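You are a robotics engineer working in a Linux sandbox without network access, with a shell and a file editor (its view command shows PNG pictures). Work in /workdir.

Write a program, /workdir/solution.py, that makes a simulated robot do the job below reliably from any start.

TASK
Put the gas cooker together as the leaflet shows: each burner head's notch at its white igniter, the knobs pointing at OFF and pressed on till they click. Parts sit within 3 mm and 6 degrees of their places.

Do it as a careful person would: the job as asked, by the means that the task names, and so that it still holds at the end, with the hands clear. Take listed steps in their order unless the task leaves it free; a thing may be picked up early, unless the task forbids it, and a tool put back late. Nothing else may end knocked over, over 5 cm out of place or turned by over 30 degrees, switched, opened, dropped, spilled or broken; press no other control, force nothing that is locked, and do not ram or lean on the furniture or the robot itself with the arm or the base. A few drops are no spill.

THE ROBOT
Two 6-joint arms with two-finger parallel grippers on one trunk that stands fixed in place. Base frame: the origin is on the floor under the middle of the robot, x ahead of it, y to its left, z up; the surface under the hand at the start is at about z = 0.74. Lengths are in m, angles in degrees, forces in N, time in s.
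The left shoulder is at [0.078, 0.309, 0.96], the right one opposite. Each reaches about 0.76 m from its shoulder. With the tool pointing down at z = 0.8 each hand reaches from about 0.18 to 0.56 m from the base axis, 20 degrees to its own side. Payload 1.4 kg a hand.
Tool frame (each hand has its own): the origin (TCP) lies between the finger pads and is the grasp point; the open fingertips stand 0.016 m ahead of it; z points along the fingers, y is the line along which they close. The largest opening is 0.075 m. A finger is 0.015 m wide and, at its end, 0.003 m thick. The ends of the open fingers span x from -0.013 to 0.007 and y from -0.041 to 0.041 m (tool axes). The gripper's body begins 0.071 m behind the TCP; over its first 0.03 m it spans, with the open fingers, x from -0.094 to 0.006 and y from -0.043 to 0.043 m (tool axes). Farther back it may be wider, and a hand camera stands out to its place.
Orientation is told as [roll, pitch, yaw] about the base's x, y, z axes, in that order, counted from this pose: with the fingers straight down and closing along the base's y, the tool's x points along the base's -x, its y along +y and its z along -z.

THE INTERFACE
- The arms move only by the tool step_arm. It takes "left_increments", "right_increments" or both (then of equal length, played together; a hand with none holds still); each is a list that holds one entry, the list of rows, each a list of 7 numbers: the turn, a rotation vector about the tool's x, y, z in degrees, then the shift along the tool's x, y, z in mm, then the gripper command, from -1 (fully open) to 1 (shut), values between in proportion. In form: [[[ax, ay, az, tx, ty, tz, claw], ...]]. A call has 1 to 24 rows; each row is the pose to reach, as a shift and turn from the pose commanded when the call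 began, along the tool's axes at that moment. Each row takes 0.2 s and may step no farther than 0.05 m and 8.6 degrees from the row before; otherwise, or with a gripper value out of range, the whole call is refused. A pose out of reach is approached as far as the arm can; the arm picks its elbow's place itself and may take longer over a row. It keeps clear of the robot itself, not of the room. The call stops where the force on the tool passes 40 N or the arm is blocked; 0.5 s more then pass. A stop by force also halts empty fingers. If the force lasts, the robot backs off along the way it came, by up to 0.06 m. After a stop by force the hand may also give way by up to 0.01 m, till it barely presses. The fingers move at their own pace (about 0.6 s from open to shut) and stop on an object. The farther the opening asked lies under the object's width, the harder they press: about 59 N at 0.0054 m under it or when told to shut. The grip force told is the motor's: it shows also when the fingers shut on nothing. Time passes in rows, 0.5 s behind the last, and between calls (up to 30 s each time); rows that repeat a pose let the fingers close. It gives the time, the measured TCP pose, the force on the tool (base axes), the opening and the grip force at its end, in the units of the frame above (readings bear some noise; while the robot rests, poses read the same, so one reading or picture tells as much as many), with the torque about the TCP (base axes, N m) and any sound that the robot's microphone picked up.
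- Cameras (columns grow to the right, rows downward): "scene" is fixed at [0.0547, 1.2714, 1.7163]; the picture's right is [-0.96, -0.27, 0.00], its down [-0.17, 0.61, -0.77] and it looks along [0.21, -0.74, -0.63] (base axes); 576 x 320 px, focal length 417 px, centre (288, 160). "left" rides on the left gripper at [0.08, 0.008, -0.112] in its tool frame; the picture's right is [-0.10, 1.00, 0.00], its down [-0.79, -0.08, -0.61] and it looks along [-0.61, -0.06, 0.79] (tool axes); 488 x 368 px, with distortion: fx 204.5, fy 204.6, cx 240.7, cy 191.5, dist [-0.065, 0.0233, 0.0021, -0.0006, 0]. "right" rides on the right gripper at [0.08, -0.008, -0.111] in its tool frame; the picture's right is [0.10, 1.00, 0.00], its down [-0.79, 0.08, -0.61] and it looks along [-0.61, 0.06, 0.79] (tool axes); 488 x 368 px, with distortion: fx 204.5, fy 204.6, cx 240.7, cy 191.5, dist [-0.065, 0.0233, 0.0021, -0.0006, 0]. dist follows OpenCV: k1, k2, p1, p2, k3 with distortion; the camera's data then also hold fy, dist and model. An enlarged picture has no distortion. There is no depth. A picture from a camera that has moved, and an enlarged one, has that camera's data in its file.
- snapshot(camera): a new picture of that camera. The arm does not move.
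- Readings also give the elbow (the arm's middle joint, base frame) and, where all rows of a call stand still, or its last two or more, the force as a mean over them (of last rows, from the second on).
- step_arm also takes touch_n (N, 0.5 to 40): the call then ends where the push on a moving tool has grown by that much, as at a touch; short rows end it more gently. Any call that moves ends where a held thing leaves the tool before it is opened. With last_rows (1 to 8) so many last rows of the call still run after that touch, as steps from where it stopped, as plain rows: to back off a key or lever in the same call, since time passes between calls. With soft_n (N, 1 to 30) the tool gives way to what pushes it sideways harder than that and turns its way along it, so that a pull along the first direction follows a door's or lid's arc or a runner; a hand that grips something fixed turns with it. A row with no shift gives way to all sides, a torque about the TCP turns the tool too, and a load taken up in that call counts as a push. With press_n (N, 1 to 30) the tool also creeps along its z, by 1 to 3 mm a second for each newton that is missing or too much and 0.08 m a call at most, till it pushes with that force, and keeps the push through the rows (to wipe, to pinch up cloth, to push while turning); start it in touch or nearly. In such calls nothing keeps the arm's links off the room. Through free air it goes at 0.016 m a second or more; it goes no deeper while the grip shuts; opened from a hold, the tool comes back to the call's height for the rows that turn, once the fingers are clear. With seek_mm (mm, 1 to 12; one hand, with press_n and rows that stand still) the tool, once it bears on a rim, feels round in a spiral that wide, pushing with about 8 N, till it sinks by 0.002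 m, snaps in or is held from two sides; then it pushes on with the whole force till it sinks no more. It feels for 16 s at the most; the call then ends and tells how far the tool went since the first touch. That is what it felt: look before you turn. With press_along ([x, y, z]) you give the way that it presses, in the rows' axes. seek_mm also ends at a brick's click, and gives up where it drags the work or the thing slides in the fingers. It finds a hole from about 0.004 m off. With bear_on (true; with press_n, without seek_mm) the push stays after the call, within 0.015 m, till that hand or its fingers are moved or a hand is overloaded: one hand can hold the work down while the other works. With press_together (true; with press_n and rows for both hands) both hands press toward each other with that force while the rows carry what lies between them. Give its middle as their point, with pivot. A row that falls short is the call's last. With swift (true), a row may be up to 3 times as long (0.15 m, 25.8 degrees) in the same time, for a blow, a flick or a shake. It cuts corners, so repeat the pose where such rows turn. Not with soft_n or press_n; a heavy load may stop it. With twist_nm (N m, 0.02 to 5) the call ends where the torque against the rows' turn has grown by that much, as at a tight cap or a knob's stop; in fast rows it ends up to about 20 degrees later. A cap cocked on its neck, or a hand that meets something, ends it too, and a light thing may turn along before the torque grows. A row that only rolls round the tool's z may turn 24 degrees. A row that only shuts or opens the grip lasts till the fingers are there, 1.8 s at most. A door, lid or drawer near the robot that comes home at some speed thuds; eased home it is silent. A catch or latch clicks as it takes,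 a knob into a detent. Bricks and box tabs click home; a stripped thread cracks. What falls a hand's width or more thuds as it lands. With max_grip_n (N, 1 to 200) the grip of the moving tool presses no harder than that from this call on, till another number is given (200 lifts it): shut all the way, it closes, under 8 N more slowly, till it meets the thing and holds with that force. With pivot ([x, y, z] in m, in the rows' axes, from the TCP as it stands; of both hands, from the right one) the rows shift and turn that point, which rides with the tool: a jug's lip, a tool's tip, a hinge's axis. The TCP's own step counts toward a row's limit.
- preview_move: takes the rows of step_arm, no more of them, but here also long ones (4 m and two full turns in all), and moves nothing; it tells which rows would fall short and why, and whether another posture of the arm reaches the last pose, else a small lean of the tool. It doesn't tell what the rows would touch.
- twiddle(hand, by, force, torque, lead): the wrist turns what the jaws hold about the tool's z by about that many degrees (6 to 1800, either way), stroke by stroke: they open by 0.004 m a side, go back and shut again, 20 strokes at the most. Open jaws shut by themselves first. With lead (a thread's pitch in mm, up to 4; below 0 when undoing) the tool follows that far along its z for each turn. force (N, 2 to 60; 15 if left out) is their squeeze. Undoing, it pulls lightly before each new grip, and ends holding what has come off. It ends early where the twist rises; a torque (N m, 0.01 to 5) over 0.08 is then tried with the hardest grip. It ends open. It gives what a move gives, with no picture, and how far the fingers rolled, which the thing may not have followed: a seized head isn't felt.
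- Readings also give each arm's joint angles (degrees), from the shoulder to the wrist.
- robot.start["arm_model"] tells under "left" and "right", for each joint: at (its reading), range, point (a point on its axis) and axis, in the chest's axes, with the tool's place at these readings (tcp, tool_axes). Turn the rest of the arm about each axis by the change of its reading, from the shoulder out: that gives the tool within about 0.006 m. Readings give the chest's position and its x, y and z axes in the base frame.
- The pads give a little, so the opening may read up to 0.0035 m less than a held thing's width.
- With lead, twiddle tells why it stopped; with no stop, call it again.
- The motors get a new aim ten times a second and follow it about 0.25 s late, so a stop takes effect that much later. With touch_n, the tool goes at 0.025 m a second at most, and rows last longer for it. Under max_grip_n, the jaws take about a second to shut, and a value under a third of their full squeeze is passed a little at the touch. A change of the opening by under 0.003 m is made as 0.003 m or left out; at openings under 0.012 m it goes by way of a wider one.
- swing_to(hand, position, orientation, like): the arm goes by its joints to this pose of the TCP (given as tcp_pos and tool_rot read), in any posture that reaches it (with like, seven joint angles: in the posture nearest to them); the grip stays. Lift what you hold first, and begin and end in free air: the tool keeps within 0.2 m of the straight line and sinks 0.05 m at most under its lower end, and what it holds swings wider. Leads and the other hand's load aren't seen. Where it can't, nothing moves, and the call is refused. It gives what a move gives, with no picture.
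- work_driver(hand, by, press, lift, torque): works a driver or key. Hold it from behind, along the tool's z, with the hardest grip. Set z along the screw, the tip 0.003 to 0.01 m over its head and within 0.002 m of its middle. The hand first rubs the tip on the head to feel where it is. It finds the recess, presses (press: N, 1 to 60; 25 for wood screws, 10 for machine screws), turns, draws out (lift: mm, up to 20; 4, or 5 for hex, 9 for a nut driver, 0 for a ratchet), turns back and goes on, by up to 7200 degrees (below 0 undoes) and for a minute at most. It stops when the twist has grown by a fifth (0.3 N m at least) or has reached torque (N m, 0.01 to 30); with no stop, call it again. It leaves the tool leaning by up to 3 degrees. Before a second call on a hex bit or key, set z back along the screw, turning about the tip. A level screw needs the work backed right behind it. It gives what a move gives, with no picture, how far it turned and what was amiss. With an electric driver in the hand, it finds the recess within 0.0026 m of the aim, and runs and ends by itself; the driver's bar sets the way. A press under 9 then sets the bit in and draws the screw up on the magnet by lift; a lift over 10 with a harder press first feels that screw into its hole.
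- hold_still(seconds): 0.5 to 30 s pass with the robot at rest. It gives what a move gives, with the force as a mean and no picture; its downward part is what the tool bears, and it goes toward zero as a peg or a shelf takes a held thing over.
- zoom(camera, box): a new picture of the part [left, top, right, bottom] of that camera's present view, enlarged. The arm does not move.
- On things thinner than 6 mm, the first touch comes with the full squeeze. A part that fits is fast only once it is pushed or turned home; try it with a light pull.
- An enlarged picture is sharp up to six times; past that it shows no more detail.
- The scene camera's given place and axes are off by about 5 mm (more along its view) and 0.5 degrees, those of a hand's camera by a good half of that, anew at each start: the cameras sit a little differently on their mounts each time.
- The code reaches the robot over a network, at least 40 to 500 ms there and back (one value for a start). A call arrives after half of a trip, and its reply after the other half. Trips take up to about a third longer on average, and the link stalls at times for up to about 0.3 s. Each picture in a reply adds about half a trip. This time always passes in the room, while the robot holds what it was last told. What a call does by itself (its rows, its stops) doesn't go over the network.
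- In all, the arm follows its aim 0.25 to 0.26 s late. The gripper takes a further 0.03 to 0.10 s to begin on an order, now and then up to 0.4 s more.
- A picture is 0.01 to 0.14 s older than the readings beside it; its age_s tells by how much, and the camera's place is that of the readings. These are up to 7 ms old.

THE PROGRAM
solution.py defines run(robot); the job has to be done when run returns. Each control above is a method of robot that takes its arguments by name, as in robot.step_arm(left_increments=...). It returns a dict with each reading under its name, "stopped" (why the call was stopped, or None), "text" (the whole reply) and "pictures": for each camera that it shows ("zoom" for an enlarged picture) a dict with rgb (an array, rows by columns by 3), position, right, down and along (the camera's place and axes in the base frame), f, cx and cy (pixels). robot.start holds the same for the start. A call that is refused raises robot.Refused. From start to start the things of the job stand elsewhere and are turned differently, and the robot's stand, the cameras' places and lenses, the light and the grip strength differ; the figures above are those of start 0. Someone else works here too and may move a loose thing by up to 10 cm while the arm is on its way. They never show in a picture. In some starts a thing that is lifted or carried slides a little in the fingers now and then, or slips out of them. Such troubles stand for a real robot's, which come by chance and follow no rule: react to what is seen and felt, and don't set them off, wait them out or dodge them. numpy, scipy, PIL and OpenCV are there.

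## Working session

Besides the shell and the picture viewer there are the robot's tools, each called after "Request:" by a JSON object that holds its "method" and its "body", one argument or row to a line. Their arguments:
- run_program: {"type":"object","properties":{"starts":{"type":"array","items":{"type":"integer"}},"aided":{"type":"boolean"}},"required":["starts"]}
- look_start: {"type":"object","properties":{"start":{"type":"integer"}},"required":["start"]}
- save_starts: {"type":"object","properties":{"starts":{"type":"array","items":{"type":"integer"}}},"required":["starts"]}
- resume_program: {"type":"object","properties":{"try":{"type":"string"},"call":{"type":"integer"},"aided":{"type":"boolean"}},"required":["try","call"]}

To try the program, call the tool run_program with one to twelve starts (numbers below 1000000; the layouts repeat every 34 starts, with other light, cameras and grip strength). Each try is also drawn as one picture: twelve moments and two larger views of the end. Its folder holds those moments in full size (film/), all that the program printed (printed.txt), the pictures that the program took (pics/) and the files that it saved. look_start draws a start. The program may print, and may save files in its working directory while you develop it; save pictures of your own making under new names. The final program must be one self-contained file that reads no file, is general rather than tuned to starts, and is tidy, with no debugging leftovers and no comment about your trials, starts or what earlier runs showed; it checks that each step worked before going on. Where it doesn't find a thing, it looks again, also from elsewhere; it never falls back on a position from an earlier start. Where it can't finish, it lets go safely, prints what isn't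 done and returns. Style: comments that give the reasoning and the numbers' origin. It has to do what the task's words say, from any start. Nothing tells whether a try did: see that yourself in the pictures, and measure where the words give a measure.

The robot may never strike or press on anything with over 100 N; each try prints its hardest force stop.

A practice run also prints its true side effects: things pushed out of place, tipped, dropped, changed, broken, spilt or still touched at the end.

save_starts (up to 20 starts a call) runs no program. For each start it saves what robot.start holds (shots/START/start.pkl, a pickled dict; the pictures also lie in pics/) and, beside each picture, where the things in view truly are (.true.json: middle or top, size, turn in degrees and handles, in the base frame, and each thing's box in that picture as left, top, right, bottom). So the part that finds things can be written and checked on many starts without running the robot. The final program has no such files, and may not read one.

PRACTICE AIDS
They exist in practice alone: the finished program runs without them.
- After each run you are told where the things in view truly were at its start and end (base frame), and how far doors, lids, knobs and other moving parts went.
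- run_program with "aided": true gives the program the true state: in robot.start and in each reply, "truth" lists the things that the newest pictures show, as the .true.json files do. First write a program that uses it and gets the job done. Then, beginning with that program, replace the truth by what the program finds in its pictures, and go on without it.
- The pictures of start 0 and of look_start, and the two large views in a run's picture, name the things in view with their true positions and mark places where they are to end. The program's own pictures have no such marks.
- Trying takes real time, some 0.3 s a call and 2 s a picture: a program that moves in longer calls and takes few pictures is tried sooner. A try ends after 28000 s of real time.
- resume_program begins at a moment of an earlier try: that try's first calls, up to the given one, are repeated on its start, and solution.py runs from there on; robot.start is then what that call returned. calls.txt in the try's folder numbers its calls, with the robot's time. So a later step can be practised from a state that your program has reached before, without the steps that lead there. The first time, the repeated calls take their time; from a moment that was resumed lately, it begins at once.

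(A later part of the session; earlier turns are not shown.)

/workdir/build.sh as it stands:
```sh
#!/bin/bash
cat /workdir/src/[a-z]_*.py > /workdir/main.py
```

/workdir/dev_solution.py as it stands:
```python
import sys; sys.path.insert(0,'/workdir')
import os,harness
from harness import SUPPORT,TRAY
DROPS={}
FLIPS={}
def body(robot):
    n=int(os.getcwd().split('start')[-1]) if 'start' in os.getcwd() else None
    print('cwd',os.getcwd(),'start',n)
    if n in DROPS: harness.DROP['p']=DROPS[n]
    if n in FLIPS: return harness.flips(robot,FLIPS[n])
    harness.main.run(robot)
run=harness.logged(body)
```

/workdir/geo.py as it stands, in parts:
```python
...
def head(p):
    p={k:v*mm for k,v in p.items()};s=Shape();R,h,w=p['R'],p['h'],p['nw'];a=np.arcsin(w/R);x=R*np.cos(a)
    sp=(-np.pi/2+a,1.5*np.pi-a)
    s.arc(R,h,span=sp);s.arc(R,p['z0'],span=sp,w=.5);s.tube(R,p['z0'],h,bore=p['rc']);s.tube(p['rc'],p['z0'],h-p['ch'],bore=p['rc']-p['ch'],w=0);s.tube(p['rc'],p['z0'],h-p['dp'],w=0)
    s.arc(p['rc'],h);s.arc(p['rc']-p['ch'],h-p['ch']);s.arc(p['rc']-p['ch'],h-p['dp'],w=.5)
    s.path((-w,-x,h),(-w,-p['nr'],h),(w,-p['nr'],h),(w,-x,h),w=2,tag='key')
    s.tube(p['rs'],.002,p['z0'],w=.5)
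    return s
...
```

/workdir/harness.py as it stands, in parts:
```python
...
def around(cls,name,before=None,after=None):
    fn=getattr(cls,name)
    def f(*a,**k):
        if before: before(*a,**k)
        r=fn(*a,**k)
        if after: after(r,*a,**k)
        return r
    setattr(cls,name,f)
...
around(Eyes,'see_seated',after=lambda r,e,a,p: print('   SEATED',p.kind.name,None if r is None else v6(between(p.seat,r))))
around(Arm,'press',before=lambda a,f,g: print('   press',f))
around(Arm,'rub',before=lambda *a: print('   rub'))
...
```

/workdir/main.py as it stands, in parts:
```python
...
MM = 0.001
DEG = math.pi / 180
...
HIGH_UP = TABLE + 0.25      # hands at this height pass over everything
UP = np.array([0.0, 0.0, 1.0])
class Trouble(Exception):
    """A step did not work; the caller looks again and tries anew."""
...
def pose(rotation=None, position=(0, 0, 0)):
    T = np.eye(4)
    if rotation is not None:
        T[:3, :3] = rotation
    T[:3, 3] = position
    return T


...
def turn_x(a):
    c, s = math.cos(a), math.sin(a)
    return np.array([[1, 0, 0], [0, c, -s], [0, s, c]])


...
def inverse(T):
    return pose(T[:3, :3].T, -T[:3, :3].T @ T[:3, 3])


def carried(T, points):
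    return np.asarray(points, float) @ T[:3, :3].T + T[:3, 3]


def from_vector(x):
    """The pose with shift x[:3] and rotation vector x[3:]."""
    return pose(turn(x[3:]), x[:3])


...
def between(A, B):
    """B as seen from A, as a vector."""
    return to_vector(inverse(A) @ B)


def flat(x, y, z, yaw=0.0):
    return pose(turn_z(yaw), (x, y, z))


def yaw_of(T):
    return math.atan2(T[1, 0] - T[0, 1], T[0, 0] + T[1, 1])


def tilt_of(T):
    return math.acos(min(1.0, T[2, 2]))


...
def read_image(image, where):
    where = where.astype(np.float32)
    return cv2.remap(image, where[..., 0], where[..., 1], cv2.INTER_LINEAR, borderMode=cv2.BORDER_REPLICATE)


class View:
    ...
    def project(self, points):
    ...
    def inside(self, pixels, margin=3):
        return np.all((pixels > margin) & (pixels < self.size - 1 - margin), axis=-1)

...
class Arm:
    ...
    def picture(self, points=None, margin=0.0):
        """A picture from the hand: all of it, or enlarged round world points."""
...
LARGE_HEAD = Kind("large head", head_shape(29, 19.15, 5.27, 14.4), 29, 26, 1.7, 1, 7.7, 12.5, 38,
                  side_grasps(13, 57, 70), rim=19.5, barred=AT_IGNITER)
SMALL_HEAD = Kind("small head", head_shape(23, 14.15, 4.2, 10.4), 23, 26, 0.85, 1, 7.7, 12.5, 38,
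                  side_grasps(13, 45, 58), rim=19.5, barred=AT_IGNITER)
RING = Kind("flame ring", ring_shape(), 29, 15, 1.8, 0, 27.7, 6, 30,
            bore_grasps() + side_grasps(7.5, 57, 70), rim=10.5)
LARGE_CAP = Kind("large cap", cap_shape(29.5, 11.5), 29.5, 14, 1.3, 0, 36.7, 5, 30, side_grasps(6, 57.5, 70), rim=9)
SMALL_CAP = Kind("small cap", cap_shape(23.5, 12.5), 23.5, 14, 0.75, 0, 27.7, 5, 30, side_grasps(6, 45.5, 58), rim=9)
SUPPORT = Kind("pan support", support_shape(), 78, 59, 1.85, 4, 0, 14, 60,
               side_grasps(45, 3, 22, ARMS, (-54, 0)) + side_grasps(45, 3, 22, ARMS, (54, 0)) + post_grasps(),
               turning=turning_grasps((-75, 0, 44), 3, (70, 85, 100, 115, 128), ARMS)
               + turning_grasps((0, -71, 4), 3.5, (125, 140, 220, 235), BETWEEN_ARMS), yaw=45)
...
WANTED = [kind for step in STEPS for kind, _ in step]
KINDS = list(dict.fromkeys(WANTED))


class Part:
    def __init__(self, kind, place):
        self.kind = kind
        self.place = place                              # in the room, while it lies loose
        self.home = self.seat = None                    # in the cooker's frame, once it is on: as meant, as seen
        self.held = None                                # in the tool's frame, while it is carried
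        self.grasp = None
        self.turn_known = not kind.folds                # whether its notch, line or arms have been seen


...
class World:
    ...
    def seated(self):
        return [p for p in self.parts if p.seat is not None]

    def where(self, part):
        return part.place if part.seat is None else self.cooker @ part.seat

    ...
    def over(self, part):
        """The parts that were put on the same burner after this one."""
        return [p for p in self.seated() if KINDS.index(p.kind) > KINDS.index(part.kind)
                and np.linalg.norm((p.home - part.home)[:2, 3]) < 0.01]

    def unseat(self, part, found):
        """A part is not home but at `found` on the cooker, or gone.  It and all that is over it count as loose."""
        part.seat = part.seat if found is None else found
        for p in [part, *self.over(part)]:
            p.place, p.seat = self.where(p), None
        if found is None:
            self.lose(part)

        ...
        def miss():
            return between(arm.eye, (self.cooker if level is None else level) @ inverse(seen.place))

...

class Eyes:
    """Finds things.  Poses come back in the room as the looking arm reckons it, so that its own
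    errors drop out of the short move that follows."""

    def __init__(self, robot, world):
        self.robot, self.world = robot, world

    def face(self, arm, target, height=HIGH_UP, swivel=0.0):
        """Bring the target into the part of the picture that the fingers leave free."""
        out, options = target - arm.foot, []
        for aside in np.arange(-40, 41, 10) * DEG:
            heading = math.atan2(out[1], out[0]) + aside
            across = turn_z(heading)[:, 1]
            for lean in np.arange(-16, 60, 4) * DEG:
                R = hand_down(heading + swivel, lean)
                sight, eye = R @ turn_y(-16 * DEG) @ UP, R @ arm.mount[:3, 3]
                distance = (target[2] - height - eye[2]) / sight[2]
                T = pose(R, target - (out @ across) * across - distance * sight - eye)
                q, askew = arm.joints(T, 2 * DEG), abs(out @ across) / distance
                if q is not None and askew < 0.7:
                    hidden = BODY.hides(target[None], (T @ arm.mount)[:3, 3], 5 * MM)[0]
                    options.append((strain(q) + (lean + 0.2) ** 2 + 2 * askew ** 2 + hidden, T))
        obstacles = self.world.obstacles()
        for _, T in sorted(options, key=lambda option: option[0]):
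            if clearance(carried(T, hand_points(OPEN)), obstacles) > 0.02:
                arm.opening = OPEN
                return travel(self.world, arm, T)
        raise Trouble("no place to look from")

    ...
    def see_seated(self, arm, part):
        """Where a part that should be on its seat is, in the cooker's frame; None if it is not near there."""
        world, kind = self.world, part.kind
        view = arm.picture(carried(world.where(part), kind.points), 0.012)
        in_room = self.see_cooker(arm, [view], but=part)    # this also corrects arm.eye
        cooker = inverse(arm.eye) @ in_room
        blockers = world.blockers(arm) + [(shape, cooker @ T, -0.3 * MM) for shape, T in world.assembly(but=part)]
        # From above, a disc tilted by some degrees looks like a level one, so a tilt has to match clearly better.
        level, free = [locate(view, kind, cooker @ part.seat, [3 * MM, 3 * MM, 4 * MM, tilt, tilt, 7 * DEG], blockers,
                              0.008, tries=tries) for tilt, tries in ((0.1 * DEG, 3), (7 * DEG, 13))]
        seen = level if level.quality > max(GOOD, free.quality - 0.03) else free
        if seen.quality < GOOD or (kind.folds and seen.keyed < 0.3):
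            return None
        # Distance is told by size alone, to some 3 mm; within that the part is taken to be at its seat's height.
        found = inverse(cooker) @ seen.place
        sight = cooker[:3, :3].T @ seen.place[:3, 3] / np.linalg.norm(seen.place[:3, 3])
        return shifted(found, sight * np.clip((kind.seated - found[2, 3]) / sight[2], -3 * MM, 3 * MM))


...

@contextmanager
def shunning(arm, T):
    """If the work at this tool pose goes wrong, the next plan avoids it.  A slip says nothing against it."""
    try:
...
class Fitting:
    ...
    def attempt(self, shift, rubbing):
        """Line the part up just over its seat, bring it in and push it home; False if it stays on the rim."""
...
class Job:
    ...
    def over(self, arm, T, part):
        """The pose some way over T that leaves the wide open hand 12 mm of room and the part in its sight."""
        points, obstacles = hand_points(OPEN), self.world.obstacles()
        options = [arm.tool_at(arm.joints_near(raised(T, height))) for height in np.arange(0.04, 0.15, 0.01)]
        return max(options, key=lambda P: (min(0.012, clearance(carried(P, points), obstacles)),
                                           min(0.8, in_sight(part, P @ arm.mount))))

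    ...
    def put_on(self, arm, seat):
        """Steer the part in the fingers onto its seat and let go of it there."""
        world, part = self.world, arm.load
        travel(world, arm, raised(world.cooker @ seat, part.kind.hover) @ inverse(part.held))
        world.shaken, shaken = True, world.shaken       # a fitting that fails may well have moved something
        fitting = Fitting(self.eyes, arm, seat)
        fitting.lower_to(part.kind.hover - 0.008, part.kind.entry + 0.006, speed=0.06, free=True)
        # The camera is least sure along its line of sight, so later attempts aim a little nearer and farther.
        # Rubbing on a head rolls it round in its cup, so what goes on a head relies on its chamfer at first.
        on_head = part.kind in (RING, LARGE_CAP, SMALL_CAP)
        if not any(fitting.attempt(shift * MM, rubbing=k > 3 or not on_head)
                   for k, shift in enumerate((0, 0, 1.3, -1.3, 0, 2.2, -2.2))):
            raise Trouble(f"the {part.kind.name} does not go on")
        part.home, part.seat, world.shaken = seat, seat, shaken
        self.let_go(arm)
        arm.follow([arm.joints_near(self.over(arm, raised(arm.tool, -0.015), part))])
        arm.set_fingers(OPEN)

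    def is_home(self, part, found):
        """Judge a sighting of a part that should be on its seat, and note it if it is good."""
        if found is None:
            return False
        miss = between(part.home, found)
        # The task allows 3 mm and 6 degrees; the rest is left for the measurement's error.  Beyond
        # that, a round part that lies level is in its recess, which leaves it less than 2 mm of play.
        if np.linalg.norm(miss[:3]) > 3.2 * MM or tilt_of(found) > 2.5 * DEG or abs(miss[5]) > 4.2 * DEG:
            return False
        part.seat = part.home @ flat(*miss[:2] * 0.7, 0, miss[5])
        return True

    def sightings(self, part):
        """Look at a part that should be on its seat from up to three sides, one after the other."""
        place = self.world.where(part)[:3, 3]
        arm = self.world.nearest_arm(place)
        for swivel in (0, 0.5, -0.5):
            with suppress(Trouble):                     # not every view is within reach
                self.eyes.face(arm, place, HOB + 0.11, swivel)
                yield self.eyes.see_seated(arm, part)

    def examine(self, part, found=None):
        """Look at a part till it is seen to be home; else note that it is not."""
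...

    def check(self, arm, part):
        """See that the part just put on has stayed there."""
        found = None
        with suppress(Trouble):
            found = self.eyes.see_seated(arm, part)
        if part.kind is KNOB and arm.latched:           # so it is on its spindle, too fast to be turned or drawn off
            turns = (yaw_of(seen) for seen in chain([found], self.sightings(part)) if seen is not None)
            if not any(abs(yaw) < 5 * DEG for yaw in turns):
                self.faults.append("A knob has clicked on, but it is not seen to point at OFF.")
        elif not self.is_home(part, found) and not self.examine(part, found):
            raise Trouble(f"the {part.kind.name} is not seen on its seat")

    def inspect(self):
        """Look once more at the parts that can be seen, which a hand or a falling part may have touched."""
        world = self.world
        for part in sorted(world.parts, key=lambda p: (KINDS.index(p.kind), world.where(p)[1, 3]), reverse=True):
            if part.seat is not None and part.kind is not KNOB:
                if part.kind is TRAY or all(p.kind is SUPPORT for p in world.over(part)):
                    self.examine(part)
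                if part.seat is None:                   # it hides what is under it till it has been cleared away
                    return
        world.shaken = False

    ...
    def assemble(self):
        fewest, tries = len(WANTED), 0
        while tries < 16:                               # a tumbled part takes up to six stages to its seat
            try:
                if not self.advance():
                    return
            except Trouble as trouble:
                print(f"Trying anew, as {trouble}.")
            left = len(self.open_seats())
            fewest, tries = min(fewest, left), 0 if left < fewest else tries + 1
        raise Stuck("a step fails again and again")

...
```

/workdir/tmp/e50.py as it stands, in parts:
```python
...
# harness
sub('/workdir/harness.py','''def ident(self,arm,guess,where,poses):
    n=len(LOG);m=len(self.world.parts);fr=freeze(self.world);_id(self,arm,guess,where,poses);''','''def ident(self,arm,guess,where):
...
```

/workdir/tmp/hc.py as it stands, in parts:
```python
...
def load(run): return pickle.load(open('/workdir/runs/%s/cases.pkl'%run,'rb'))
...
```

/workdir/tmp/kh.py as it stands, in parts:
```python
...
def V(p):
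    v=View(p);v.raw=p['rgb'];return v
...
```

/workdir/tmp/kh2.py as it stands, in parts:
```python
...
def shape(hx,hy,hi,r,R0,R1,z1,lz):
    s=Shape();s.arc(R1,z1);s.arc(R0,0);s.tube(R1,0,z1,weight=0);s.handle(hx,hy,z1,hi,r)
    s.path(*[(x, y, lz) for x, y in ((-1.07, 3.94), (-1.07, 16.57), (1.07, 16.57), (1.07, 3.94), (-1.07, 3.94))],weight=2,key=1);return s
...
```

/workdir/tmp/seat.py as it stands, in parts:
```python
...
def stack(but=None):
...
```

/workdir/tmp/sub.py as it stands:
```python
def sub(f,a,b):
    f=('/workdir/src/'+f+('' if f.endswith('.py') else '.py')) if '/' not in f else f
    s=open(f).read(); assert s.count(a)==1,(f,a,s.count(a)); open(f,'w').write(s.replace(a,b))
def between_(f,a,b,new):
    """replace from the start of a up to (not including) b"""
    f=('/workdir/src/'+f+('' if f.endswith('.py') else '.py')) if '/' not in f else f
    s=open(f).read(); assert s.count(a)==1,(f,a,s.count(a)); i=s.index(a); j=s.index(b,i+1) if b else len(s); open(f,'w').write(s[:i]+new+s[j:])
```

Request:
{"method": "resume_program", "body": {
  "try": "044_start197",
  "call": 272,
  "aided": true
}}

```text
start 197: the program crashed; ended at 350 s after 1 calls; force stops 0; side effects: cooker small cap is still touched; picture: runs/046_start197/film.png
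truly, at the start (base frame, m): gas cooker middle [0.508, 0.218, 0.786], turned -78.0 degrees; burner tray middle [0.365, 0.689, 0.747], turned -92.0 degrees; large burner head middle [0.281, -0.007, 0.753], turned 62.0 degrees; brass flame ring middle [0.265, 0.102, 0.747], turned -101.0 degrees; large burner cap middle [0.28, 0.455, 0.747], turned -107.0 degrees; pan support middle [0.604, 0.604, 0.77], turned 170.0 degrees; burner tray middle [0.364, -0.207, 0.747], turned 4.0 degrees; small burner head middle [0.426, 0.512, 0.753], turned 57.0 degrees; small burner cap middle [0.257, 0.203, 0.747], turned -93.0 degrees; pan support middle [0.56, -0.181, 0.77], turned -96.0 degrees; control knob middle [0.227, 0.265, 0.75], turned -104.0 degrees; control knob middle [0.297, 0.328, 0.75], turned -92.0 degrees
truly, at the end (base frame, m): gas cooker middle [0.507, 0.218, 0.786], turned -78.0 degrees; burner tray middle [0.518, 0.336, 0.809], turned -139.0 degrees; large burner head middle [0.519, 0.336, 0.823], turned -78.0 degrees; brass flame ring middle [0.519, 0.335, 0.837], turned -48.0 degrees; large burner cap middle [0.519, 0.336, 0.846], turned -165.0 degrees; pan support middle [0.604, 0.604, 0.77], turned 170.0 degrees; burner tray middle [0.561, 0.136, 0.809], turned 105.0 degrees; small burner head middle [0.561, 0.136, 0.823], turned -77.0 degrees; small burner cap middle [0.561, 0.136, 0.837], turned -40.0 degrees; pan support middle [0.56, -0.181, 0.77], turned -96.0 degrees; control knob middle [0.227, 0.265, 0.75], turned -104.0 degrees; control knob middle [0.297, 0.328, 0.75], turned -92.0 degrees; cooker leaflet middle [0.797, 0.207, 0.873], turned -91.0 degrees
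Traceback (most recent call last):
  File "solution.py", line 10, in run
    r=truth('held')
  File "solution.py", line 8, in truth
    print(tag,[(t['name'][6:],t['centre'],t['yaw']) for t in r['truth'] if t['name'].startswith('small')],r['left_tcp_pos'],r['left_tool_rot'],r['left_force'],r['left_torque'],r['left_joint angles'])
                                                                                                          ~^^^^^^^^^^^^^^^^
KeyError: 'left_tcp_pos'
```

```bash
cd /workdir && cp main.py solution.py
```

```text
(no output)
```

```bash
cd /workdir && cat > tmp/rel.py <<'E'
MODE=open('/workdir/tmp/mode').read().strip()
def run(robot):
    def truth(tag,r):
        p=robot.snapshot(camera='left')
        print(tag,[(t['name'][13:],t['centre'][:2],t['yaw']) for t in p['truth'] if t['name'].startswith('small')],*[r['left_'+k] for k in('tcp_pos','tool_rot','force','torque','joint angles')])
        return r
    r=truth('held',robot.hold_still(seconds=.5))
    if MODE=='slack':
        truth('slack',robot.swing_to(hand='left',position=r['left_tcp_pos'],orientation=r['left_tool_rot'],like=r['left_joint angles']))
    truth('open',robot.step_arm(left_increments=[[[0,0,0,0,0,0,1-2*58/75]]*2]))
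E
echo plain > tmp/mode; cp tmp/rel.py solution.py
```

```text
(no output)
```

Request:
{"method": "resume_program", "body": {
  "try": "044_start197",
  "call": 272,
  "aided": true
}}

```text
start 197: the program ran to its end; ended at 353 s after 4 calls; force stops 0; side effects: none; picture: runs/047_start197/film.png
truly, at the start (base frame, m): gas cooker middle [0.508, 0.218, 0.786], turned -78.0 degrees; burner tray middle [0.365, 0.689, 0.747], turned -92.0 degrees; large burner head middle [0.281, -0.007, 0.753], turned 62.0 degrees; brass flame ring middle [0.265, 0.102, 0.747], turned -101.0 degrees; large burner cap middle [0.28, 0.455, 0.747], turned -107.0 degrees; pan support middle [0.604, 0.604, 0.77], turned 170.0 degrees; burner tray middle [0.364, -0.207, 0.747], turned 4.0 degrees; small burner head middle [0.426, 0.512, 0.753], turned 57.0 degrees; small burner cap middle [0.257, 0.203, 0.747], turned -93.0 degrees; pan support middle [0.56, -0.181, 0.77], turned -96.0 degrees; control knob middle [0.227, 0.265, 0.75], turned -104.0 degrees; control knob middle [0.297, 0.328, 0.75], turned -92.0 degrees
truly, at the end (base frame, m): gas cooker middle [0.507, 0.218, 0.786], turned -78.0 degrees; burner tray middle [0.518, 0.336, 0.809], turned -139.0 degrees; large burner head middle [0.519, 0.336, 0.823], turned -78.0 degrees; brass flame ring middle [0.519, 0.335, 0.837], turned -48.0 degrees; large burner cap middle [0.519, 0.336, 0.846], turned -165.0 degrees; pan support middle [0.604, 0.604, 0.77], turned 170.0 degrees; burner tray middle [0.561, 0.136, 0.809], turned 105.0 degrees; small burner head middle [0.562, 0.137, 0.823], turned -72.0 degrees; small burner cap middle [0.562, 0.137, 0.837], turned -40.0 degrees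; pan support middle [0.56, -0.181, 0.77], turned -96.0 degrees; control knob middle [0.227, 0.265, 0.75], turned -104.0 degrees; control knob middle [0.297, 0.328, 0.75], turned -92.0 degrees; cooker leaflet middle [0.797, 0.207, 0.873], turned -91.0 degrees
held [('head', [0.562, 0.137], -72.0), ('cap', [0.561, 0.137], -40.0)] [0.5571, 0.1366, 0.8518] [1.5, -23.8, -18.0] [-1.0, 0.3, -1.1] [0.01, 0.0, 0.0] [18.7, 48.8, 0.0, 65.1, 42.4, 91.9, 0.7]
open [('head', [0.562, 0.137], -72.0), ('cap', [0.562, 0.137], -40.0)] [0.5586, 0.1362, 0.8519] [1.5, -24.2, -17.9] [2.2, -0.5, 0.7] [0.01, 0.06, -0.05] [18.7, 48.8, 0.0, 65.2, 41.9, 91.8, 0.7]
```

```bash
cd /workdir && echo slack > tmp/mode
```

```text
(no output)
```

Request:
{"method": "resume_program", "body": {
  "try": "044_start197",
  "call": 272,
  "aided": true
}}

```text
start 197: the program ran to its end; ended at 354 s after 6 calls; force stops 0; side effects: none; picture: runs/048_start197/film.png
truly, at the start (base frame, m): gas cooker middle [0.508, 0.218, 0.786], turned -78.0 degrees; burner tray middle [0.365, 0.689, 0.747], turned -92.0 degrees; large burner head middle [0.281, -0.007, 0.753], turned 62.0 degrees; brass flame ring middle [0.265, 0.102, 0.747], turned -101.0 degrees; large burner cap middle [0.28, 0.455, 0.747], turned -107.0 degrees; pan support middle [0.604, 0.604, 0.77], turned 170.0 degrees; burner tray middle [0.364, -0.207, 0.747], turned 4.0 degrees; small burner head middle [0.426, 0.512, 0.753], turned 57.0 degrees; small burner cap middle [0.257, 0.203, 0.747], turned -93.0 degrees; pan support middle [0.56, -0.181, 0.77], turned -96.0 degrees; control knob middle [0.227, 0.265, 0.75], turned -104.0 degrees; control knob middle [0.297, 0.328, 0.75], turned -92.0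 degrees
truly, at the end (base frame, m): gas cooker middle [0.507, 0.218, 0.786], turned -78.0 degrees; burner tray middle [0.518, 0.336, 0.809], turned -139.0 degrees; large burner head middle [0.519, 0.336, 0.823], turned -78.0 degrees; brass flame ring middle [0.519, 0.335, 0.837], turned -48.0 degrees; large burner cap middle [0.519, 0.336, 0.846], turned -165.0 degrees; pan support middle [0.604, 0.604, 0.77], turned 170.0 degrees; burner tray middle [0.561, 0.136, 0.809], turned 105.0 degrees; small burner head middle [0.562, 0.137, 0.823], turned -72.0 degrees; small burner cap middle [0.561, 0.137, 0.837], turned -40.0 degrees; pan support middle [0.56, -0.181, 0.77], turned -96.0 degrees; control knob middle [0.227, 0.265, 0.75], turned -104.0 degrees; control knob middle [0.297, 0.328, 0.75], turned -92.0 degrees; cooker leaflet middle [0.797, 0.207, 0.873], turned -91.0 degrees
held [('head', [0.562, 0.137], -72.0), ('cap', [0.561, 0.137], -40.0)] [0.5571, 0.1366, 0.8518] [1.5, -23.8, -18.0] [-1.0, 0.3, -1.1] [0.01, 0.0, 0.0] [18.7, 48.8, 0.0, 65.1, 42.4, 91.9, 0.7]
slack [('head', [0.562, 0.137], -72.0), ('cap', [0.561, 0.137], -40.0)] [0.5571, 0.1366, 0.8518] [1.5, -23.7, -17.9] [-0.2, 0.0, 0.4] [-0.01, -0.01, 0.01] [18.7, 48.8, 0.0, 65.1, 42.4, 91.8, 0.7]
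open [('head', [0.562, 0.137], -72.0), ('cap', [0.561, 0.137], -40.0)] [0.557, 0.1367, 0.8518] [1.5, -23.7, -17.9] [0.1, 0.1, -0.3] [-0.01, 0.02, 0.01] [18.7, 48.8, 0.0, 65.1, 42.4, 91.8, 0.7]
```

```bash
cd /workdir && cp main.py solution.py
```

```text
(no output)
```

```bash
cd /workdir && cat > solution.py <<'E'
import time
def run(robot):
    print([(t['name'][13:],t['yaw']) for t in robot.start.get('truth',[]) if t['name'].startswith('small')])
    for k in range(9):
        p=robot.zoom(camera='left',box=[184,70,304,160])
        print(p['text'][:60].split('\n')[0],[(t['name'][13:],t['centre'],t['yaw']) for t in p['truth'] if t['name'].startswith('small')],[round(v,4) for v in p['pictures']['zoom']['position']])
    print(robot.hold_still(seconds=.5)['time'])
E
```

```text
(no output)
```

Request:
{"method": "resume_program", "body": {
  "try": "044_start197",
  "call": 272,
  "aided": true
}}

```text
start 197: the program ran to its end; ended at 354 s after 10 calls; force stops 0; side effects: cooker small cap is still touched; picture: runs/049_start197/film.png
truly, at the start (base frame, m): gas cooker middle [0.508, 0.218, 0.786], turned -78.0 degrees; burner tray middle [0.365, 0.689, 0.747], turned -92.0 degrees; large burner head middle [0.281, -0.007, 0.753], turned 62.0 degrees; brass flame ring middle [0.265, 0.102, 0.747], turned -101.0 degrees; large burner cap middle [0.28, 0.455, 0.747], turned -107.0 degrees; pan support middle [0.604, 0.604, 0.77], turned 170.0 degrees; burner tray middle [0.364, -0.207, 0.747], turned 4.0 degrees; small burner head middle [0.426, 0.512, 0.753], turned 57.0 degrees; small burner cap middle [0.257, 0.203, 0.747], turned -93.0 degrees; pan support middle [0.56, -0.181, 0.77], turned -96.0 degrees; control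 knob middle [0.227, 0.265, 0.75], turned -104.0 degrees; control knob middle [0.297, 0.328, 0.75], turned -92.0 degrees
truly, at the end (base frame, m): gas cooker middle [0.507, 0.218, 0.786], turned -78.0 degrees; burner tray middle [0.518, 0.336, 0.809], turned -139.0 degrees; large burner head middle [0.519, 0.336, 0.823], turned -78.0 degrees; brass flame ring middle [0.519, 0.335, 0.837], turned -48.0 degrees; large burner cap middle [0.519, 0.336, 0.846], turned -165.0 degrees; pan support middle [0.604, 0.604, 0.77], turned 170.0 degrees; burner tray middle [0.561, 0.136, 0.809], turned 105.0 degrees; small burner head middle [0.562, 0.137, 0.823], turned -72.0 degrees; small burner cap middle [0.561, 0.137, 0.837], turned -40.0 degrees; pan support middle [0.56, -0.181, 0.77], turned -96.0 degrees; control knob middle [0.227, 0.265, 0.75], turned -104.0 degrees; control knob middle [0.297, 0.328, 0.75], turned -92.0 degrees; cooker leaflet middle [0.797, 0.207, 0.873], turned -91.0 degrees
[('head', -77.0), ('cap', -40.0)]
3.95 times; it has an f, cx and cy of its own [('head', [0.561, 0.136, 0.823], -77.0), ('cap', [0.561, 0.136, 0.837], -40.0)] [np.float64(0.4457), np.float64(0.1768), np.float64(0.9226)]
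3.95 times; it has an f, cx and cy of its own [('head', [0.562, 0.137, 0.823], -72.0), ('cap', [0.561, 0.137, 0.837], -40.0)] [np.float64(0.4457), np.float64(0.177), np.float64(0.9227)]
3.95 times; it has an f, cx and cy of its own [('head', [0.562, 0.137, 0.823], -72.0), ('cap', [0.561, 0.137, 0.837], -40.0)] [np.float64(0.4457), np.float64(0.177), np.float64(0.9226)]
3.95 times; it has an f, cx and cy of its own [('head', [0.562, 0.137, 0.823], -72.0), ('cap', [0.561, 0.137, 0.837], -40.0)] [np.float64(0.4457), np.float64(0.177), np.float64(0.9226)]
3.95 times; it has an f, cx and cy of its own [('head', [0.562, 0.137, 0.823], -72.0), ('cap', [0.561, 0.137, 0.837], -40.0)] [np.float64(0.4457), np.float64(0.177), np.float64(0.9226)]
3.95 times; it has an f, cx and cy of its own [('head', [0.562, 0.137, 0.823], -72.0), ('cap', [0.561, 0.137, 0.837], -40.0)] [np.float64(0.4457), np.float64(0.177), np.float64(0.9226)]
3.95 times; it has an f, cx and cy of its own [('head', [0.562, 0.137, 0.823], -72.0), ('cap', [0.561, 0.137, 0.837], -40.0)] [np.float64(0.4457), np.float64(0.177), np.float64(0.9226)]
3.95 times; it has an f, cx and cy of its own [('head', [0.562, 0.137, 0.823], -72.0), ('cap', [0.561, 0.137, 0.837], -40.0)] [np.float64(0.4457), np.float64(0.177), np.float64(0.9226)]
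3.95 times; it has an f, cx and cy of its own [('head', [0.562, 0.137, 0.823], -72.0), ('cap', [0.561, 0.137, 0.837], -40.0)] [np.float64(0.4457), np.float64(0.177), np.float64(0.9226)]
354.0
```

```bash
cd /workdir && cp main.py solution.py; tail -11 runs/049_start197/calls.txt | paste -sd';'
```

```text
272 349.4 s snapshot;273 349.8 s zoom;274 350.1 s zoom;275 350.5 s zoom;276 350.9 s zoom;277 351.2 s zoom;278 351.6 s zoom;279 352.0 s zoom;280 352.3 s zoom;281 352.7 s zoom;282 354.0 s hold_still
```

```bash
cd /workdir && export PYTHONPATH=$PYTHONPATH:tmp && cat > tmp/mkseq.py <<'E'
from kh import *
import glob
out={}
for f in sorted(glob.glob('runs/0[34][0-9]_start*/log.pkl')):
    run=f.split('/')[1]
    if run[:3] not in('035','036','039','040','042'): continue
    try: L=pickle.load(open(f,'rb'))
    except Exception as e: print(run,e);continue
    seq=[];cur=None
    for l in L:
        if l['who']=='see_cooker': cur=dict(ck=l,fits=[])
        elif l['kind'] and l['who'] in('see_seated','<listcomp>') and cur and l['kind'] in('large head','small head','flame ring','large cap','small cap') and l['n']-cur['ck']['n']<=2 and len(cur['ck']['pics'])==2:
            if not cur['fits']: seq.append(cur)
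            cur['fits'].append(l)
    rows=[]
    for c in seq:
        f=c['fits'];b=f[0] if f[0]['quality']>max(.45,f[-1]['quality']-.03) else f[-1]
        rows.append(dict(n=b['n'],kind=b['kind'],pic=b['pics'][0],place=b['place'],q=b['quality'],k=b['keyed'],cooker=c['ck']['place'],blockers=b['blockers']))
    out[run]=rows
pickle.dump(out,open('tmp/seq.pkl','wb'));print({k:len(v) for k,v in out.items()})
E
python tmp/mkseq.py; cat > tmp/prof.py <<'E'
from kh import *
S=pickle.load(open('tmp/seq.pkl','rb'));K={k.name:k for k in KINDS}
A=np.arange(0,360,.25)*DEG
def profile(view,T,r):
    pts=np.stack([np.c_[r*np.cos(A),r*np.sin(A),0*A+z*MM] for z in(20.5,21.5,22.5)])
    px=view.project(carried(T,pts));shade=read_image(view.image,px).mean((0,2))[None]
    closed=cv2.morphologyEx(np.tile(shade,3),cv2.MORPH_CLOSE,np.ones((1,33)))[0,1440:2880]
    eye=inverse(T)[:3,3];facing=(np.cos(A-math.atan2(eye[1],eye[0]))>.55)&view.inside(px[1])
    return np.where(facing,np.clip(1-shade[0]/closed,0,.4),np.nan)
def match(a,b):
    sc=[]
    for s in range(-30,31):
        x=np.roll(a,s);ok=np.isfinite(x+b)
        sc.append(np.corrcoef(x[ok],b[ok])[0,1] if ok.sum()>120 else -1)
    return (np.argmax(sc)-30)*.25,max(sc),np.isfinite(a+b).sum()//4
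if __name__=='__main__':
  for run,rows in S.items():
    ref={};o={}
    for l in rows:
        if l['q']<.45: continue
        kind=K[l['kind']];head=SMALL_HEAD if 'small' in kind.name else LARGE_HEAD;v=V(l['pic'])
        if kind is head:
            ref[head]=profile(v,l['place'],head.radius);o.setdefault(head,[]).append('H%.1f'%(yaw_of(inverse(l['cooker'])@l['place'])/DEG))
        elif head in ref:
            T=pose(l['cooker'][:3,:3],l['place'][:3,3])@flat(0,0,head.seated-kind.seated)
            t,c,n=match(ref[head],profile(v,T,head.radius));o[head].append('%s%.1f(%.1f,%d)'%(kind.name[-4:-2].strip()[0],t,c,n) if c>-1 else '-')
    print(run[:3]+run[9:],' | '.join(h.name[0].upper()+' '+' '.join(x) for h,x in o.items()))
E
python tmp/prof.py | cut -c1-170
```

```text
{'035_start113': 9, '035_start115': 7, '035_start120': 9, '035_start125': 7, '035_start127': 1, '035_start130': 0, '035_start131': 7, '035_start132': 6, '035_start134': 7, '035_start135': 7, '035_start141': 7, '035_start144': 8, '036_start0': 0, '036_start1': 0, '036_start130': 7, '036_start132': 7, '036_start2': 0, '036_start3': 0, '039_start149': 9, '039_start153': 7, '039_start159': 7, '039_start161': 9, '040_start169': 7, '040_start170': 7, '040_start171': 7, '040_start172': 7, '040_start173': 7, '040_start174': 7, '040_start175': 7, '040_start176': 7, '040_start177': 7, '040_start178': 7, '040_start179': 7, '040_start180': 7, '042_start182': 7, '042_start184': 8, '042_start188': 7}
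035113 S H0.3 c-0.8(1.0,97) c-0.8(1.0,97) c-0.5(1.0,97) | L H2.6 r1.5(1.0,94) c0.5(0.9,94) c0.2(0.8,93) c0.2(0.8,92)
035115 S H0.2 c-0.8(1.0,83) c-0.8(1.0,79) | L H0.1 - - -
035120 L H0.4 r1.2(0.6,73) c1.0(0.5,73) c1.0(0.7,83) c0.8(0.7,85) | S H0.0 c-0.2(1.0,104) c-0.5(1.0,107) c-1.0(0.8,106)
035125 L H0.3 - c-2.2(0.7,65) - | S H-0.1 c-0.5(1.0,105) c-1.2(0.9,111)
035127 S H0.3
035130 
035131 L H0.3 r-1.2(0.9,113) c0.0(0.9,113) c0.2(0.9,108) | S H-0.2 c0.0(1.0,102) c-0.2(0.7,100)
035132 L H0.1 H0.1 - c-1.0(0.9,113) | S H-0.2 c-0.5(1.0,112)
035134 L H0.3 r1.5(0.8,93) c0.0(0.8,92) c0.5(0.9,104) | S H-0.3 c-1.5(0.9,103) c-2.0(0.7,92)
035135 L H-0.2 r0.2(0.8,62) c-0.5(0.9,63) c-0.5(0.8,68) | S H-0.1 c-0.2(1.0,102) c-0.5(0.7,99)
035141 S H-0.0 c-0.8(0.9,93) c0.5(0.9,67) | L H1.4 - - -
035144 S H-0.2 - c0.2(0.4,50) c3.0(0.8,76) | L H-0.1 - c-1.5(0.9,83) c0.5(0.9,65)
0360 
0361 
036130 L H-0.6 r1.2(0.5,53) c0.0(0.5,54) c0.5(0.7,68) | S H0.5 c0.5(0.9,94) c0.0(1.0,98)
036132 L H0.1 - c1.2(0.8,95) c1.0(0.9,95) | S H-0.0 - -
0362 
0363 
039149 S H-0.1 c-0.5(1.0,83) c-0.5(1.0,80) c-0.8(1.0,81) | L H0.0 - - - -
039153 L H-0.1 r0.8(1.0,92) c-0.5(1.0,92) c0.0(0.9,86) | S H-0.1 c0.0(1.0,113) c0.2(1.0,107)
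039159 L H-0.4 - c-2.8(0.6,64) - | S H0.3 c1.0(1.0,105) c1.2(1.0,110)
039161 S H0.4 c0.2(1.0,102) c0.5(1.0,100) c0.5(1.0,99) | L H-0.5 r-1.2(1.0,83) c-1.8(0.9,92) c-1.8(0.8,93) c-1.8(0.8,93)
040169 L H-0.3 r0.0(0.9,63) c0.0(0.7,65) c0.0(0.7,63) | S H-0.1 c-1.0(1.0,102) c-0.8(0.9,96)
040170 L H-0.0 r0.0(0.8,63) c-2.0(0.8,63) c-1.8(0.8,66) | S H-0.4 c-0.8(1.0,113) c-0.8(0.8,107)
040171 L H-0.1 r-0.2(0.9,91) c0.5(0.9,81) c-0.2(0.9,97) | S H0.1 c-0.2(0.6,44) c-0.8(0.5,44)
040172 L H0.0 r-1.0(0.9,112) c-1.5(0.9,112) c-1.2(0.9,107) | S H0.0 c-1.2(0.9,93) c-1.5(0.9,87)
040173 L H-0.3 r0.2(1.0,94) c1.2(0.9,93) c1.2(0.9,90) | S H-0.3 c0.0(0.9,103) c-0.5(1.0,108)
040174 L H0.2 - - c1.8(0.9,90) | S H1.3 c1.8(0.9,112) c1.8(0.9,110)
040175 S H0.1 c-1.2(0.9,96) c-0.8(1.0,64) | L H0.1 - - -
040176 L H0.1 r-0.5(0.8,83) c0.2(0.8,83) c-0.2(0.9,90) | S H0.0 c5.8(0.9,110) c5.5(1.0,104)
040177 L H0.1 r0.5(0.9,94) c0.2(0.9,94) c0.5(0.9,93) | S H-0.1 c0.0(1.0,93) c-0.2(0.9,93)
040178 S H0.1 c1.0(0.3,74) - | L H-0.3 r-1.0(0.9,71) c0.0(0.9,81) c-0.8(0.9,70)
040179 L H0.1 r0.0(1.0,103) c-0.8(0.9,111) c-0.5(0.8,98) | S H0.2 - -
040180 L H-0.2 r0.5(0.7,62) c5.0(0.2,25) c-1.5(0.4,88) | S H-0.3 c4.5(0.0,25) c0.0(0.2,31)
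042182 S H-0.1 c1.5(0.3,42) c-7.2(0.5,42) | L H0.1 r0.2(0.9,100) c1.8(0.9,64) c2.2(0.3,69)
042184 L H-0.1 H-0.2 r1.5(1.0,113) c0.0(0.9,113) c0.8(0.9,111) | S H0.5 c1.0(1.0,113) c1.0(1.0,113)
042188 L H-0.1 r0.8(0.5,64) c-0.2(0.5,63) c0.0(0.7,74) | S H-0.0 c-0.5(1.0,104) c-0.8(0.8,105)
```

```bash
cd /workdir && export PYTHONPATH=$PYTHONPATH:tmp && cat > tmp/e.py <<'E'
from prof import *
o=[]
for run,rows in S.items():
    for name in('small cap','large cap'):
        r=[l for l in rows if l['kind']==name]
        if len(r)>1:
            l=r[-1];e=inverse(l['place'])[:3,3];k=K[name];head=SMALL_HEAD if 'small' in name else LARGE_HEAD
            p=profile(V(l['pic']),l['place']@flat(0,0,head.seated-k.seated),head.radius)
            o.append((round(math.degrees(math.acos(e[2]/np.linalg.norm(e)))),round(np.linalg.norm(e)*1000),round(float(np.nanpercentile(p,90)),2)))
print(sorted(o))
E
python tmp/e.py
```

```text
[(15, 190, 0.13), (16, 198, 0.12), (16, 199, 0.11), (16, 207, 0.13), (20, 183, 0.04), (20, 189, 0.06), (20, 197, 0.07), (24, 186, 0.24), (24, 197, 0.21), (24, 200, 0.35), (28, 189, 0.18), (28, 199, 0.35), (31, 185, 0.25), (32, 180, 0.32), (32, 187, 0.32), (32, 190, 0.4), (32, 193, 0.28), (32, 197, 0.33), (32, 198, 0.33), (32, 199, 0.4), (33, 197, 0.4), (35, 185, 0.38), (35, 186, 0.38), (36, 182, 0.29), (36, 184, 0.4), (36, 187, 0.36), (36, 188, 0.31), (36, 194, 0.4), (37, 182, 0.32), (37, 189, 0.4), (37, 193, 0.4), (37, 199, 0.37), (39, 186, 0.37), (39, 186, 0.4), (39, 210, 0.37), (40, 184, 0.35), (40, 196, 0.39), (40, 198, 0.28), (41, 195, 0.25), (44, 177, 0.35), (44, 187, 0.39), (44, 193, 0.25), (44, 197, 0.27), (45, 181, 0.39), (45, 190, 0.4), (47, 203, 0.4), (47, 204, 0.29), (48, 196, 0.29), (48, 198, 0.4), (49, 182, 0.4), (49, 185, 0.38), (50, 202, 0.4), (51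, 204, 0.4), (51, 205, 0.36), (51, 210, 0.4), (52, 183, 0.4), (52, 187, 0.4), (53, 184, 0.4), (56, 211, 0.4), (62, 209, 0.4)]
```

```bash
cd /workdir && export PYTHONPATH=$PYTHONPATH:tmp && cat > tmp/e67.py <<'E'
from sub import *
sub('e_kinds','''KINDS = list(dict.fromkeys(WANTED))
''','''KINDS = list(dict.fromkeys(WANTED))
HEADS, ON_HEAD = (LARGE_HEAD, SMALL_HEAD), (RING, LARGE_CAP, SMALL_CAP)
''')
sub('e_kinds','''        self.grasp = None
        self.turn_known''','''        self.grasp = None
        self.picture = None                             # the last view of it on its seat, and its pose in there
        self.turn_known''')
sub('h_eyes','''

class Eyes:
''','''

def turn_by_slots(head, top):
    """How far a covered head is turned; None if the pictures do not tell.

    The flame slots under `top` are matched with those that were seen along with the notch.  They are
    dark, up to 6 degrees wide and 16 or more apart, and 21.5 mm over the head's foot."""
    angles, darks = np.arange(0, 360, 0.25) * DEG, []
    outward = np.c_[np.cos(angles), np.sin(angles), 0 * angles]
    for part in (head, top):
        view, T = part.picture
        T = T @ flat(0, 0, head.kind.seated - part.kind.seated, -yaw_of(part.home))
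        pixels = view.project(carried(T, head.kind.radius * outward + 21.5 * MM * UP))
        shade = read_image(view.image, pixels[None]).mean(2)
        filled = cv2.morphologyEx(shade, cv2.MORPH_CLOSE, np.ones((1, 33)))
        eye = inverse(T)[:3, 3]
        shown = (outward @ eye > 0.55 * np.linalg.norm(eye[:2])) & view.inside(pixels)
        darks.append(np.where(shown, np.minimum(1 - (shade[0] + 1) / (filled[0] + 1), 0.4), np.nan))
    matches = []
    for shift in range(-30, 31):
        pair = np.array([np.roll(darks[0], shift), darks[1]])
        pair = pair[:, np.isfinite(pair).all(0)]
        if pair.shape[1] > 200 and pair.std(1).min() > 0.01:        # three slots or so
            matches.append((np.corrcoef(pair)[0, 1], shift * angles[1]))
    likeness, angle = max(matches, default=(0, 0))
    return angle if likeness > 0.6 else None


class Eyes:
''')
sub('h_eyes','''    def face(self, arm, target, height=HIGH_UP, swivel=0.0):''','''    def face(self, arm, target, height=HIGH_UP, swivel=0.0, aslant=False):''')
sub('h_eyes','''np.arange(-16, 60, 4) * DEG:''','''np.arange(24 if aslant else -16, 60, 4) * DEG:''')
sub('h_eyes','''        # Distance is told by size alone''','''        part.picture = view, seen.place
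        # Distance is told by size alone''')
sub('i_job','''        on_head = part.kind in (RING, LARGE_CAP, SMALL_CAP)
        if not any(fitting.attempt(shift * MM, rubbing=k > 3 or not on_head)
''','''        if not any(fitting.attempt(shift * MM, rubbing=k > 3 or part.kind not in ON_HEAD)
''')
sub('i_job','''    def sightings(self, part):''','''    def sightings(self, part, aslant=False):''')
sub('i_job','''HOB + 0.11, swivel)''','''HOB + 0.11, swivel, aslant)''')
sub('i_job','''    def check(self, arm, part):
''','''    def examine_covered(self, head):
        """A head may roll in its cup under what goes on it; note it as not home if its flame slots show that."""
        top, rolled = max(self.world.covers(head), key=lambda p: p.kind.seated), None
        for seen in self.sightings(top, aslant=True):
            angle = None if seen is None else turn_by_slots(head, top)
            if angle is not None:
                if abs(angle) < MOST_TURN:
                    return True
                rolled = head.home @ flat(0, 0, 0, angle)
        if rolled is not None:
            self.world.unseat(head, rolled)
        return rolled is None

    def check(self, arm, part):
''')
sub('i_job','''            raise Trouble(f"the {part.kind.name} is not seen on its seat")
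''','''            raise Trouble(f"the {part.kind.name} is not seen on its seat")
        elif part.kind in HEADS:                        # a picture of its slots, for when its notch is hidden
            any(self.is_home(part, seen) for seen in self.sightings(part, aslant=True))
        for head in self.world.seated():
            if part in self.world.covers(head) and not self.examine_covered(head):
                raise Trouble(f"the {head.kind.name} has rolled under the {part.kind.name}")
''')
sub('i_job','''                    self.examine(part)
                if part.seat is None:''','''                    self.examine(part)
                elif world.covers(part):
                    self.examine_covered(part)
                if part.seat is None:''')
sub('i_job','''        # The task allows 3 mm and 6 degrees; the rest is left for the measurement's error.  Beyond
        # that, a round part that lies level is in its recess, which leaves it less than 2 mm of play.
        if np.linalg.norm(miss[:3]) > 3.2 * MM or tilt_of(found) > 2.5 * DEG or abs(miss[5]) > 4.2 * DEG:''',
'''        # The task allows 3 mm.  A part that lies level and about that near is in its recess, with under 2 mm of play.
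        if np.linalg.norm(miss[:3]) > 3.2 * MM or tilt_of(found) > 2.5 * DEG or abs(miss[5]) > MOST_TURN:''')
sub('i_job','''the job

@contextmanager''','''the job

MOST_TURN = 4.2 * DEG                                   # the task's 6 degrees, less the measurement's error


@contextmanager''')
sub('i_job','''        while tries < 16:                               # a tumbled part takes up to six stages to its seat''',
'''        while tries < 24:                               # taking a burner apart and redoing it takes some 14 stages''')
sub('f_world','''    def unseat(self, part, found):''','''    def covers(self, part):
        """The ring and the cap that lie on this part, if it is a head."""
        return [p for p in self.over(part) if p.kind in ON_HEAD and part.kind in HEADS]

    def unseat(self, part, found):''')
sub('/workdir/harness.py','''around(Arm,'press',''','''around(main,'turn_by_slots',after=lambda r,h,t: print('   SLOTS',h.kind.name,t.kind.name,None if r is None else '%.1f'%(r/DEG),'slant %.0f/%.0f'%tuple(math.degrees(math.acos(e[2]/np.linalg.norm(e))) for e in (inverse(p.picture[1])[:3,3] for p in (h,t)))))
ROLL=set()
def spin(job,arm,part):
    pass
around(Arm,'press',''')
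E
python tmp/e67.py && ./build.sh && awk 'length>120' main.py; cat > tmp/e.py <<'E'
from kh import *
S=pickle.load(open('tmp/seq.pkl','rb'));K={k.name:k for k in KINDS}
for run,rows in list(S.items()):
    ref={};o=[]
    for l in rows:
        if l['q']<.45: continue
        kind=K[l['kind']];head=SMALL_HEAD if 'small' in kind.name else LARGE_HEAD
        p=Part(kind,None);p.picture=V(l['pic']),l['place'];p.home=np.eye(4) if kind is head else flat(0,0,0,round(yaw_of(inverse(l['cooker'])@l['place'])/(10*DEG))*10*DEG)
        if kind is head: ref[head]=p
        elif head in ref:
            t=turn_by_slots(ref[head],p);o.append('-' if t is None else '%.1f'%(t/DEG))
    if o: print(run[-3:],*o,end=' | ')
E
python tmp/e.py
```

```text
113 1.5 -1.0 0.8 -1.0 1.8 -1.0 2.5 | 115 - -0.8 - -0.8 - | 120 1.2 - -0.2 -0.8 0.8 -1.2 0.5 | 125 - -2.2 -0.8 -1.2 - | 131 -1.2 0.0 -0.2 -0.5 0.0 | 132 - -1.0 -0.5 | 134 1.5 0.0 -2.5 -2.8 0.0 | 135 0.2 -0.5 -0.2 -0.8 -0.5 | 141 - -0.8 - 0.8 - | 144 - - -1.5 - 3.0 0.5 | 130 - - -1.2 -1.8 0.5 | 132 - 1.2 - - 1.0 | 149 - -0.5 - -0.5 - -0.8 - | 153 0.8 -0.8 -0.2 0.2 -0.2 | 159 - -2.8 1.0 1.2 - | 161 -1.2 0.2 -1.8 0.5 -1.5 0.8 -1.8 | 169 0.0 0.0 -1.0 -0.8 0.2 | 170 0.0 -4.0 -0.8 -1.0 -3.7 | 171 -0.2 0.5 - - -0.2 | 172 -1.0 -1.5 -1.2 -1.5 -1.2 | 173 0.5 1.2 0.0 -0.5 1.5 | 174 - - 1.8 1.8 1.8 | 175 - -1.2 - -0.5 - | 176 -0.8 -0.5 5.8 5.5 -0.8 | 177 0.5 0.2 0.0 -0.2 0.8 | 178 -1.0 - 0.0 - -0.8 | 179 0.0 -0.8 - - -0.5 | 180 0.5 - - - - | 182 0.2 - 1.8 - - | 184 1.5 0.0 1.0 0.2 0.8 | 188 - - -0.2 -1.2 0.0 | 
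```

```bash
cd /workdir && export PYTHONPATH=$PYTHONPATH:tmp && cat > tmp/e68.py <<'E'
from sub import *
sub('h_eyes','''        part.picture = view, seen.place
''','''        if not kind.folds:                              # a round part's turn cannot be seen
            seen.place = seen.place @ flat(0, 0, 0, yaw_of(inverse(seen.place) @ cooker @ part.home))
        part.picture = view, seen.place
''')
sub('i_job','''            angle = None if seen is None else turn_by_slots(head, top)''','''            angle = None if seen is None or head.picture is None else turn_by_slots(head, top)''')
sub('/workdir/harness.py','''ROLL=set()
def spin(job,arm,part):
    pass
''','''ROLL={}
_tbs=main.turn_by_slots
def tbs(h,t):
    # practice only: pretend that the head has rolled, to try out the rework
    r=_tbs(h,t);key=(h.kind.name,t.kind.name,any(p.kind is SUPPORT for p in LAST[0].over(h)))
    if ROLL.get(key,0)>0 and r is not None: print('   PRETEND');PRETENDED.add(key);return 5.5*DEG
    return r
PRETENDED=set()
main.turn_by_slots=tbs
around(World,'unseat',after=lambda r,*a: [ROLL.pop(k,0) for k in PRETENDED])
''')
sub('/workdir/dev_solution.py','''FLIPS={}
''','''FLIPS={}
ROLLS={205:('small head','small cap',False),206:('large head','flame ring',False),207:('large head','large cap',False),208:('large head','large cap',True),209:('small head','small cap',True)}
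''')
sub('/workdir/dev_solution.py','''    if n in FLIPS''','''    if n in ROLLS: harness.ROLL[ROLLS[n]]=1
    if n in FLIPS''')
E
python tmp/e68.py && ./build.sh && awk 'length>120' main.py; grep -n "part.home\b" src/*.py; python - <<'E'
from kh import *
# the yaw correction leaves the axis where it is and gives the wanted turn
c=flat(.1,.2,.3,1.)@pose(turn_x(2.5));home=flat(.1,0,.03,.7);P=c@home@from_vector(np.array([.001,0,0,.03,.02,.05]))
Q=P@flat(0,0,0,yaw_of(inverse(P)@c@home));print(between(c@home,Q).round(4))
E
cp dev_solution.py solution.py
```

```text
src/f_world.py:109:                and np.linalg.norm((p.home - part.home)[:2, 3]) < 0.01]
src/h_eyes.py:29:        T = T @ flat(0, 0, head.kind.seated - part.kind.seated, -yaw_of(part.home))
src/h_eyes.py:314:            seen.place = seen.place @ flat(0, 0, 0, yaw_of(inverse(seen.place) @ cooker @ part.home))
src/i_job.py:214:        part.home, part.seat, world.shaken = seat, seat, shaken
src/i_job.py:223:        miss = between(part.home, found)
src/i_job.py:227:        part.seat = part.home @ flat(*miss[:2] * 0.7, 0, miss[5])
src/i_job.py:300:                part.home = part.seat = seat
[ 0.001   0.      0.      0.0295  0.0207 -0.    ]
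```

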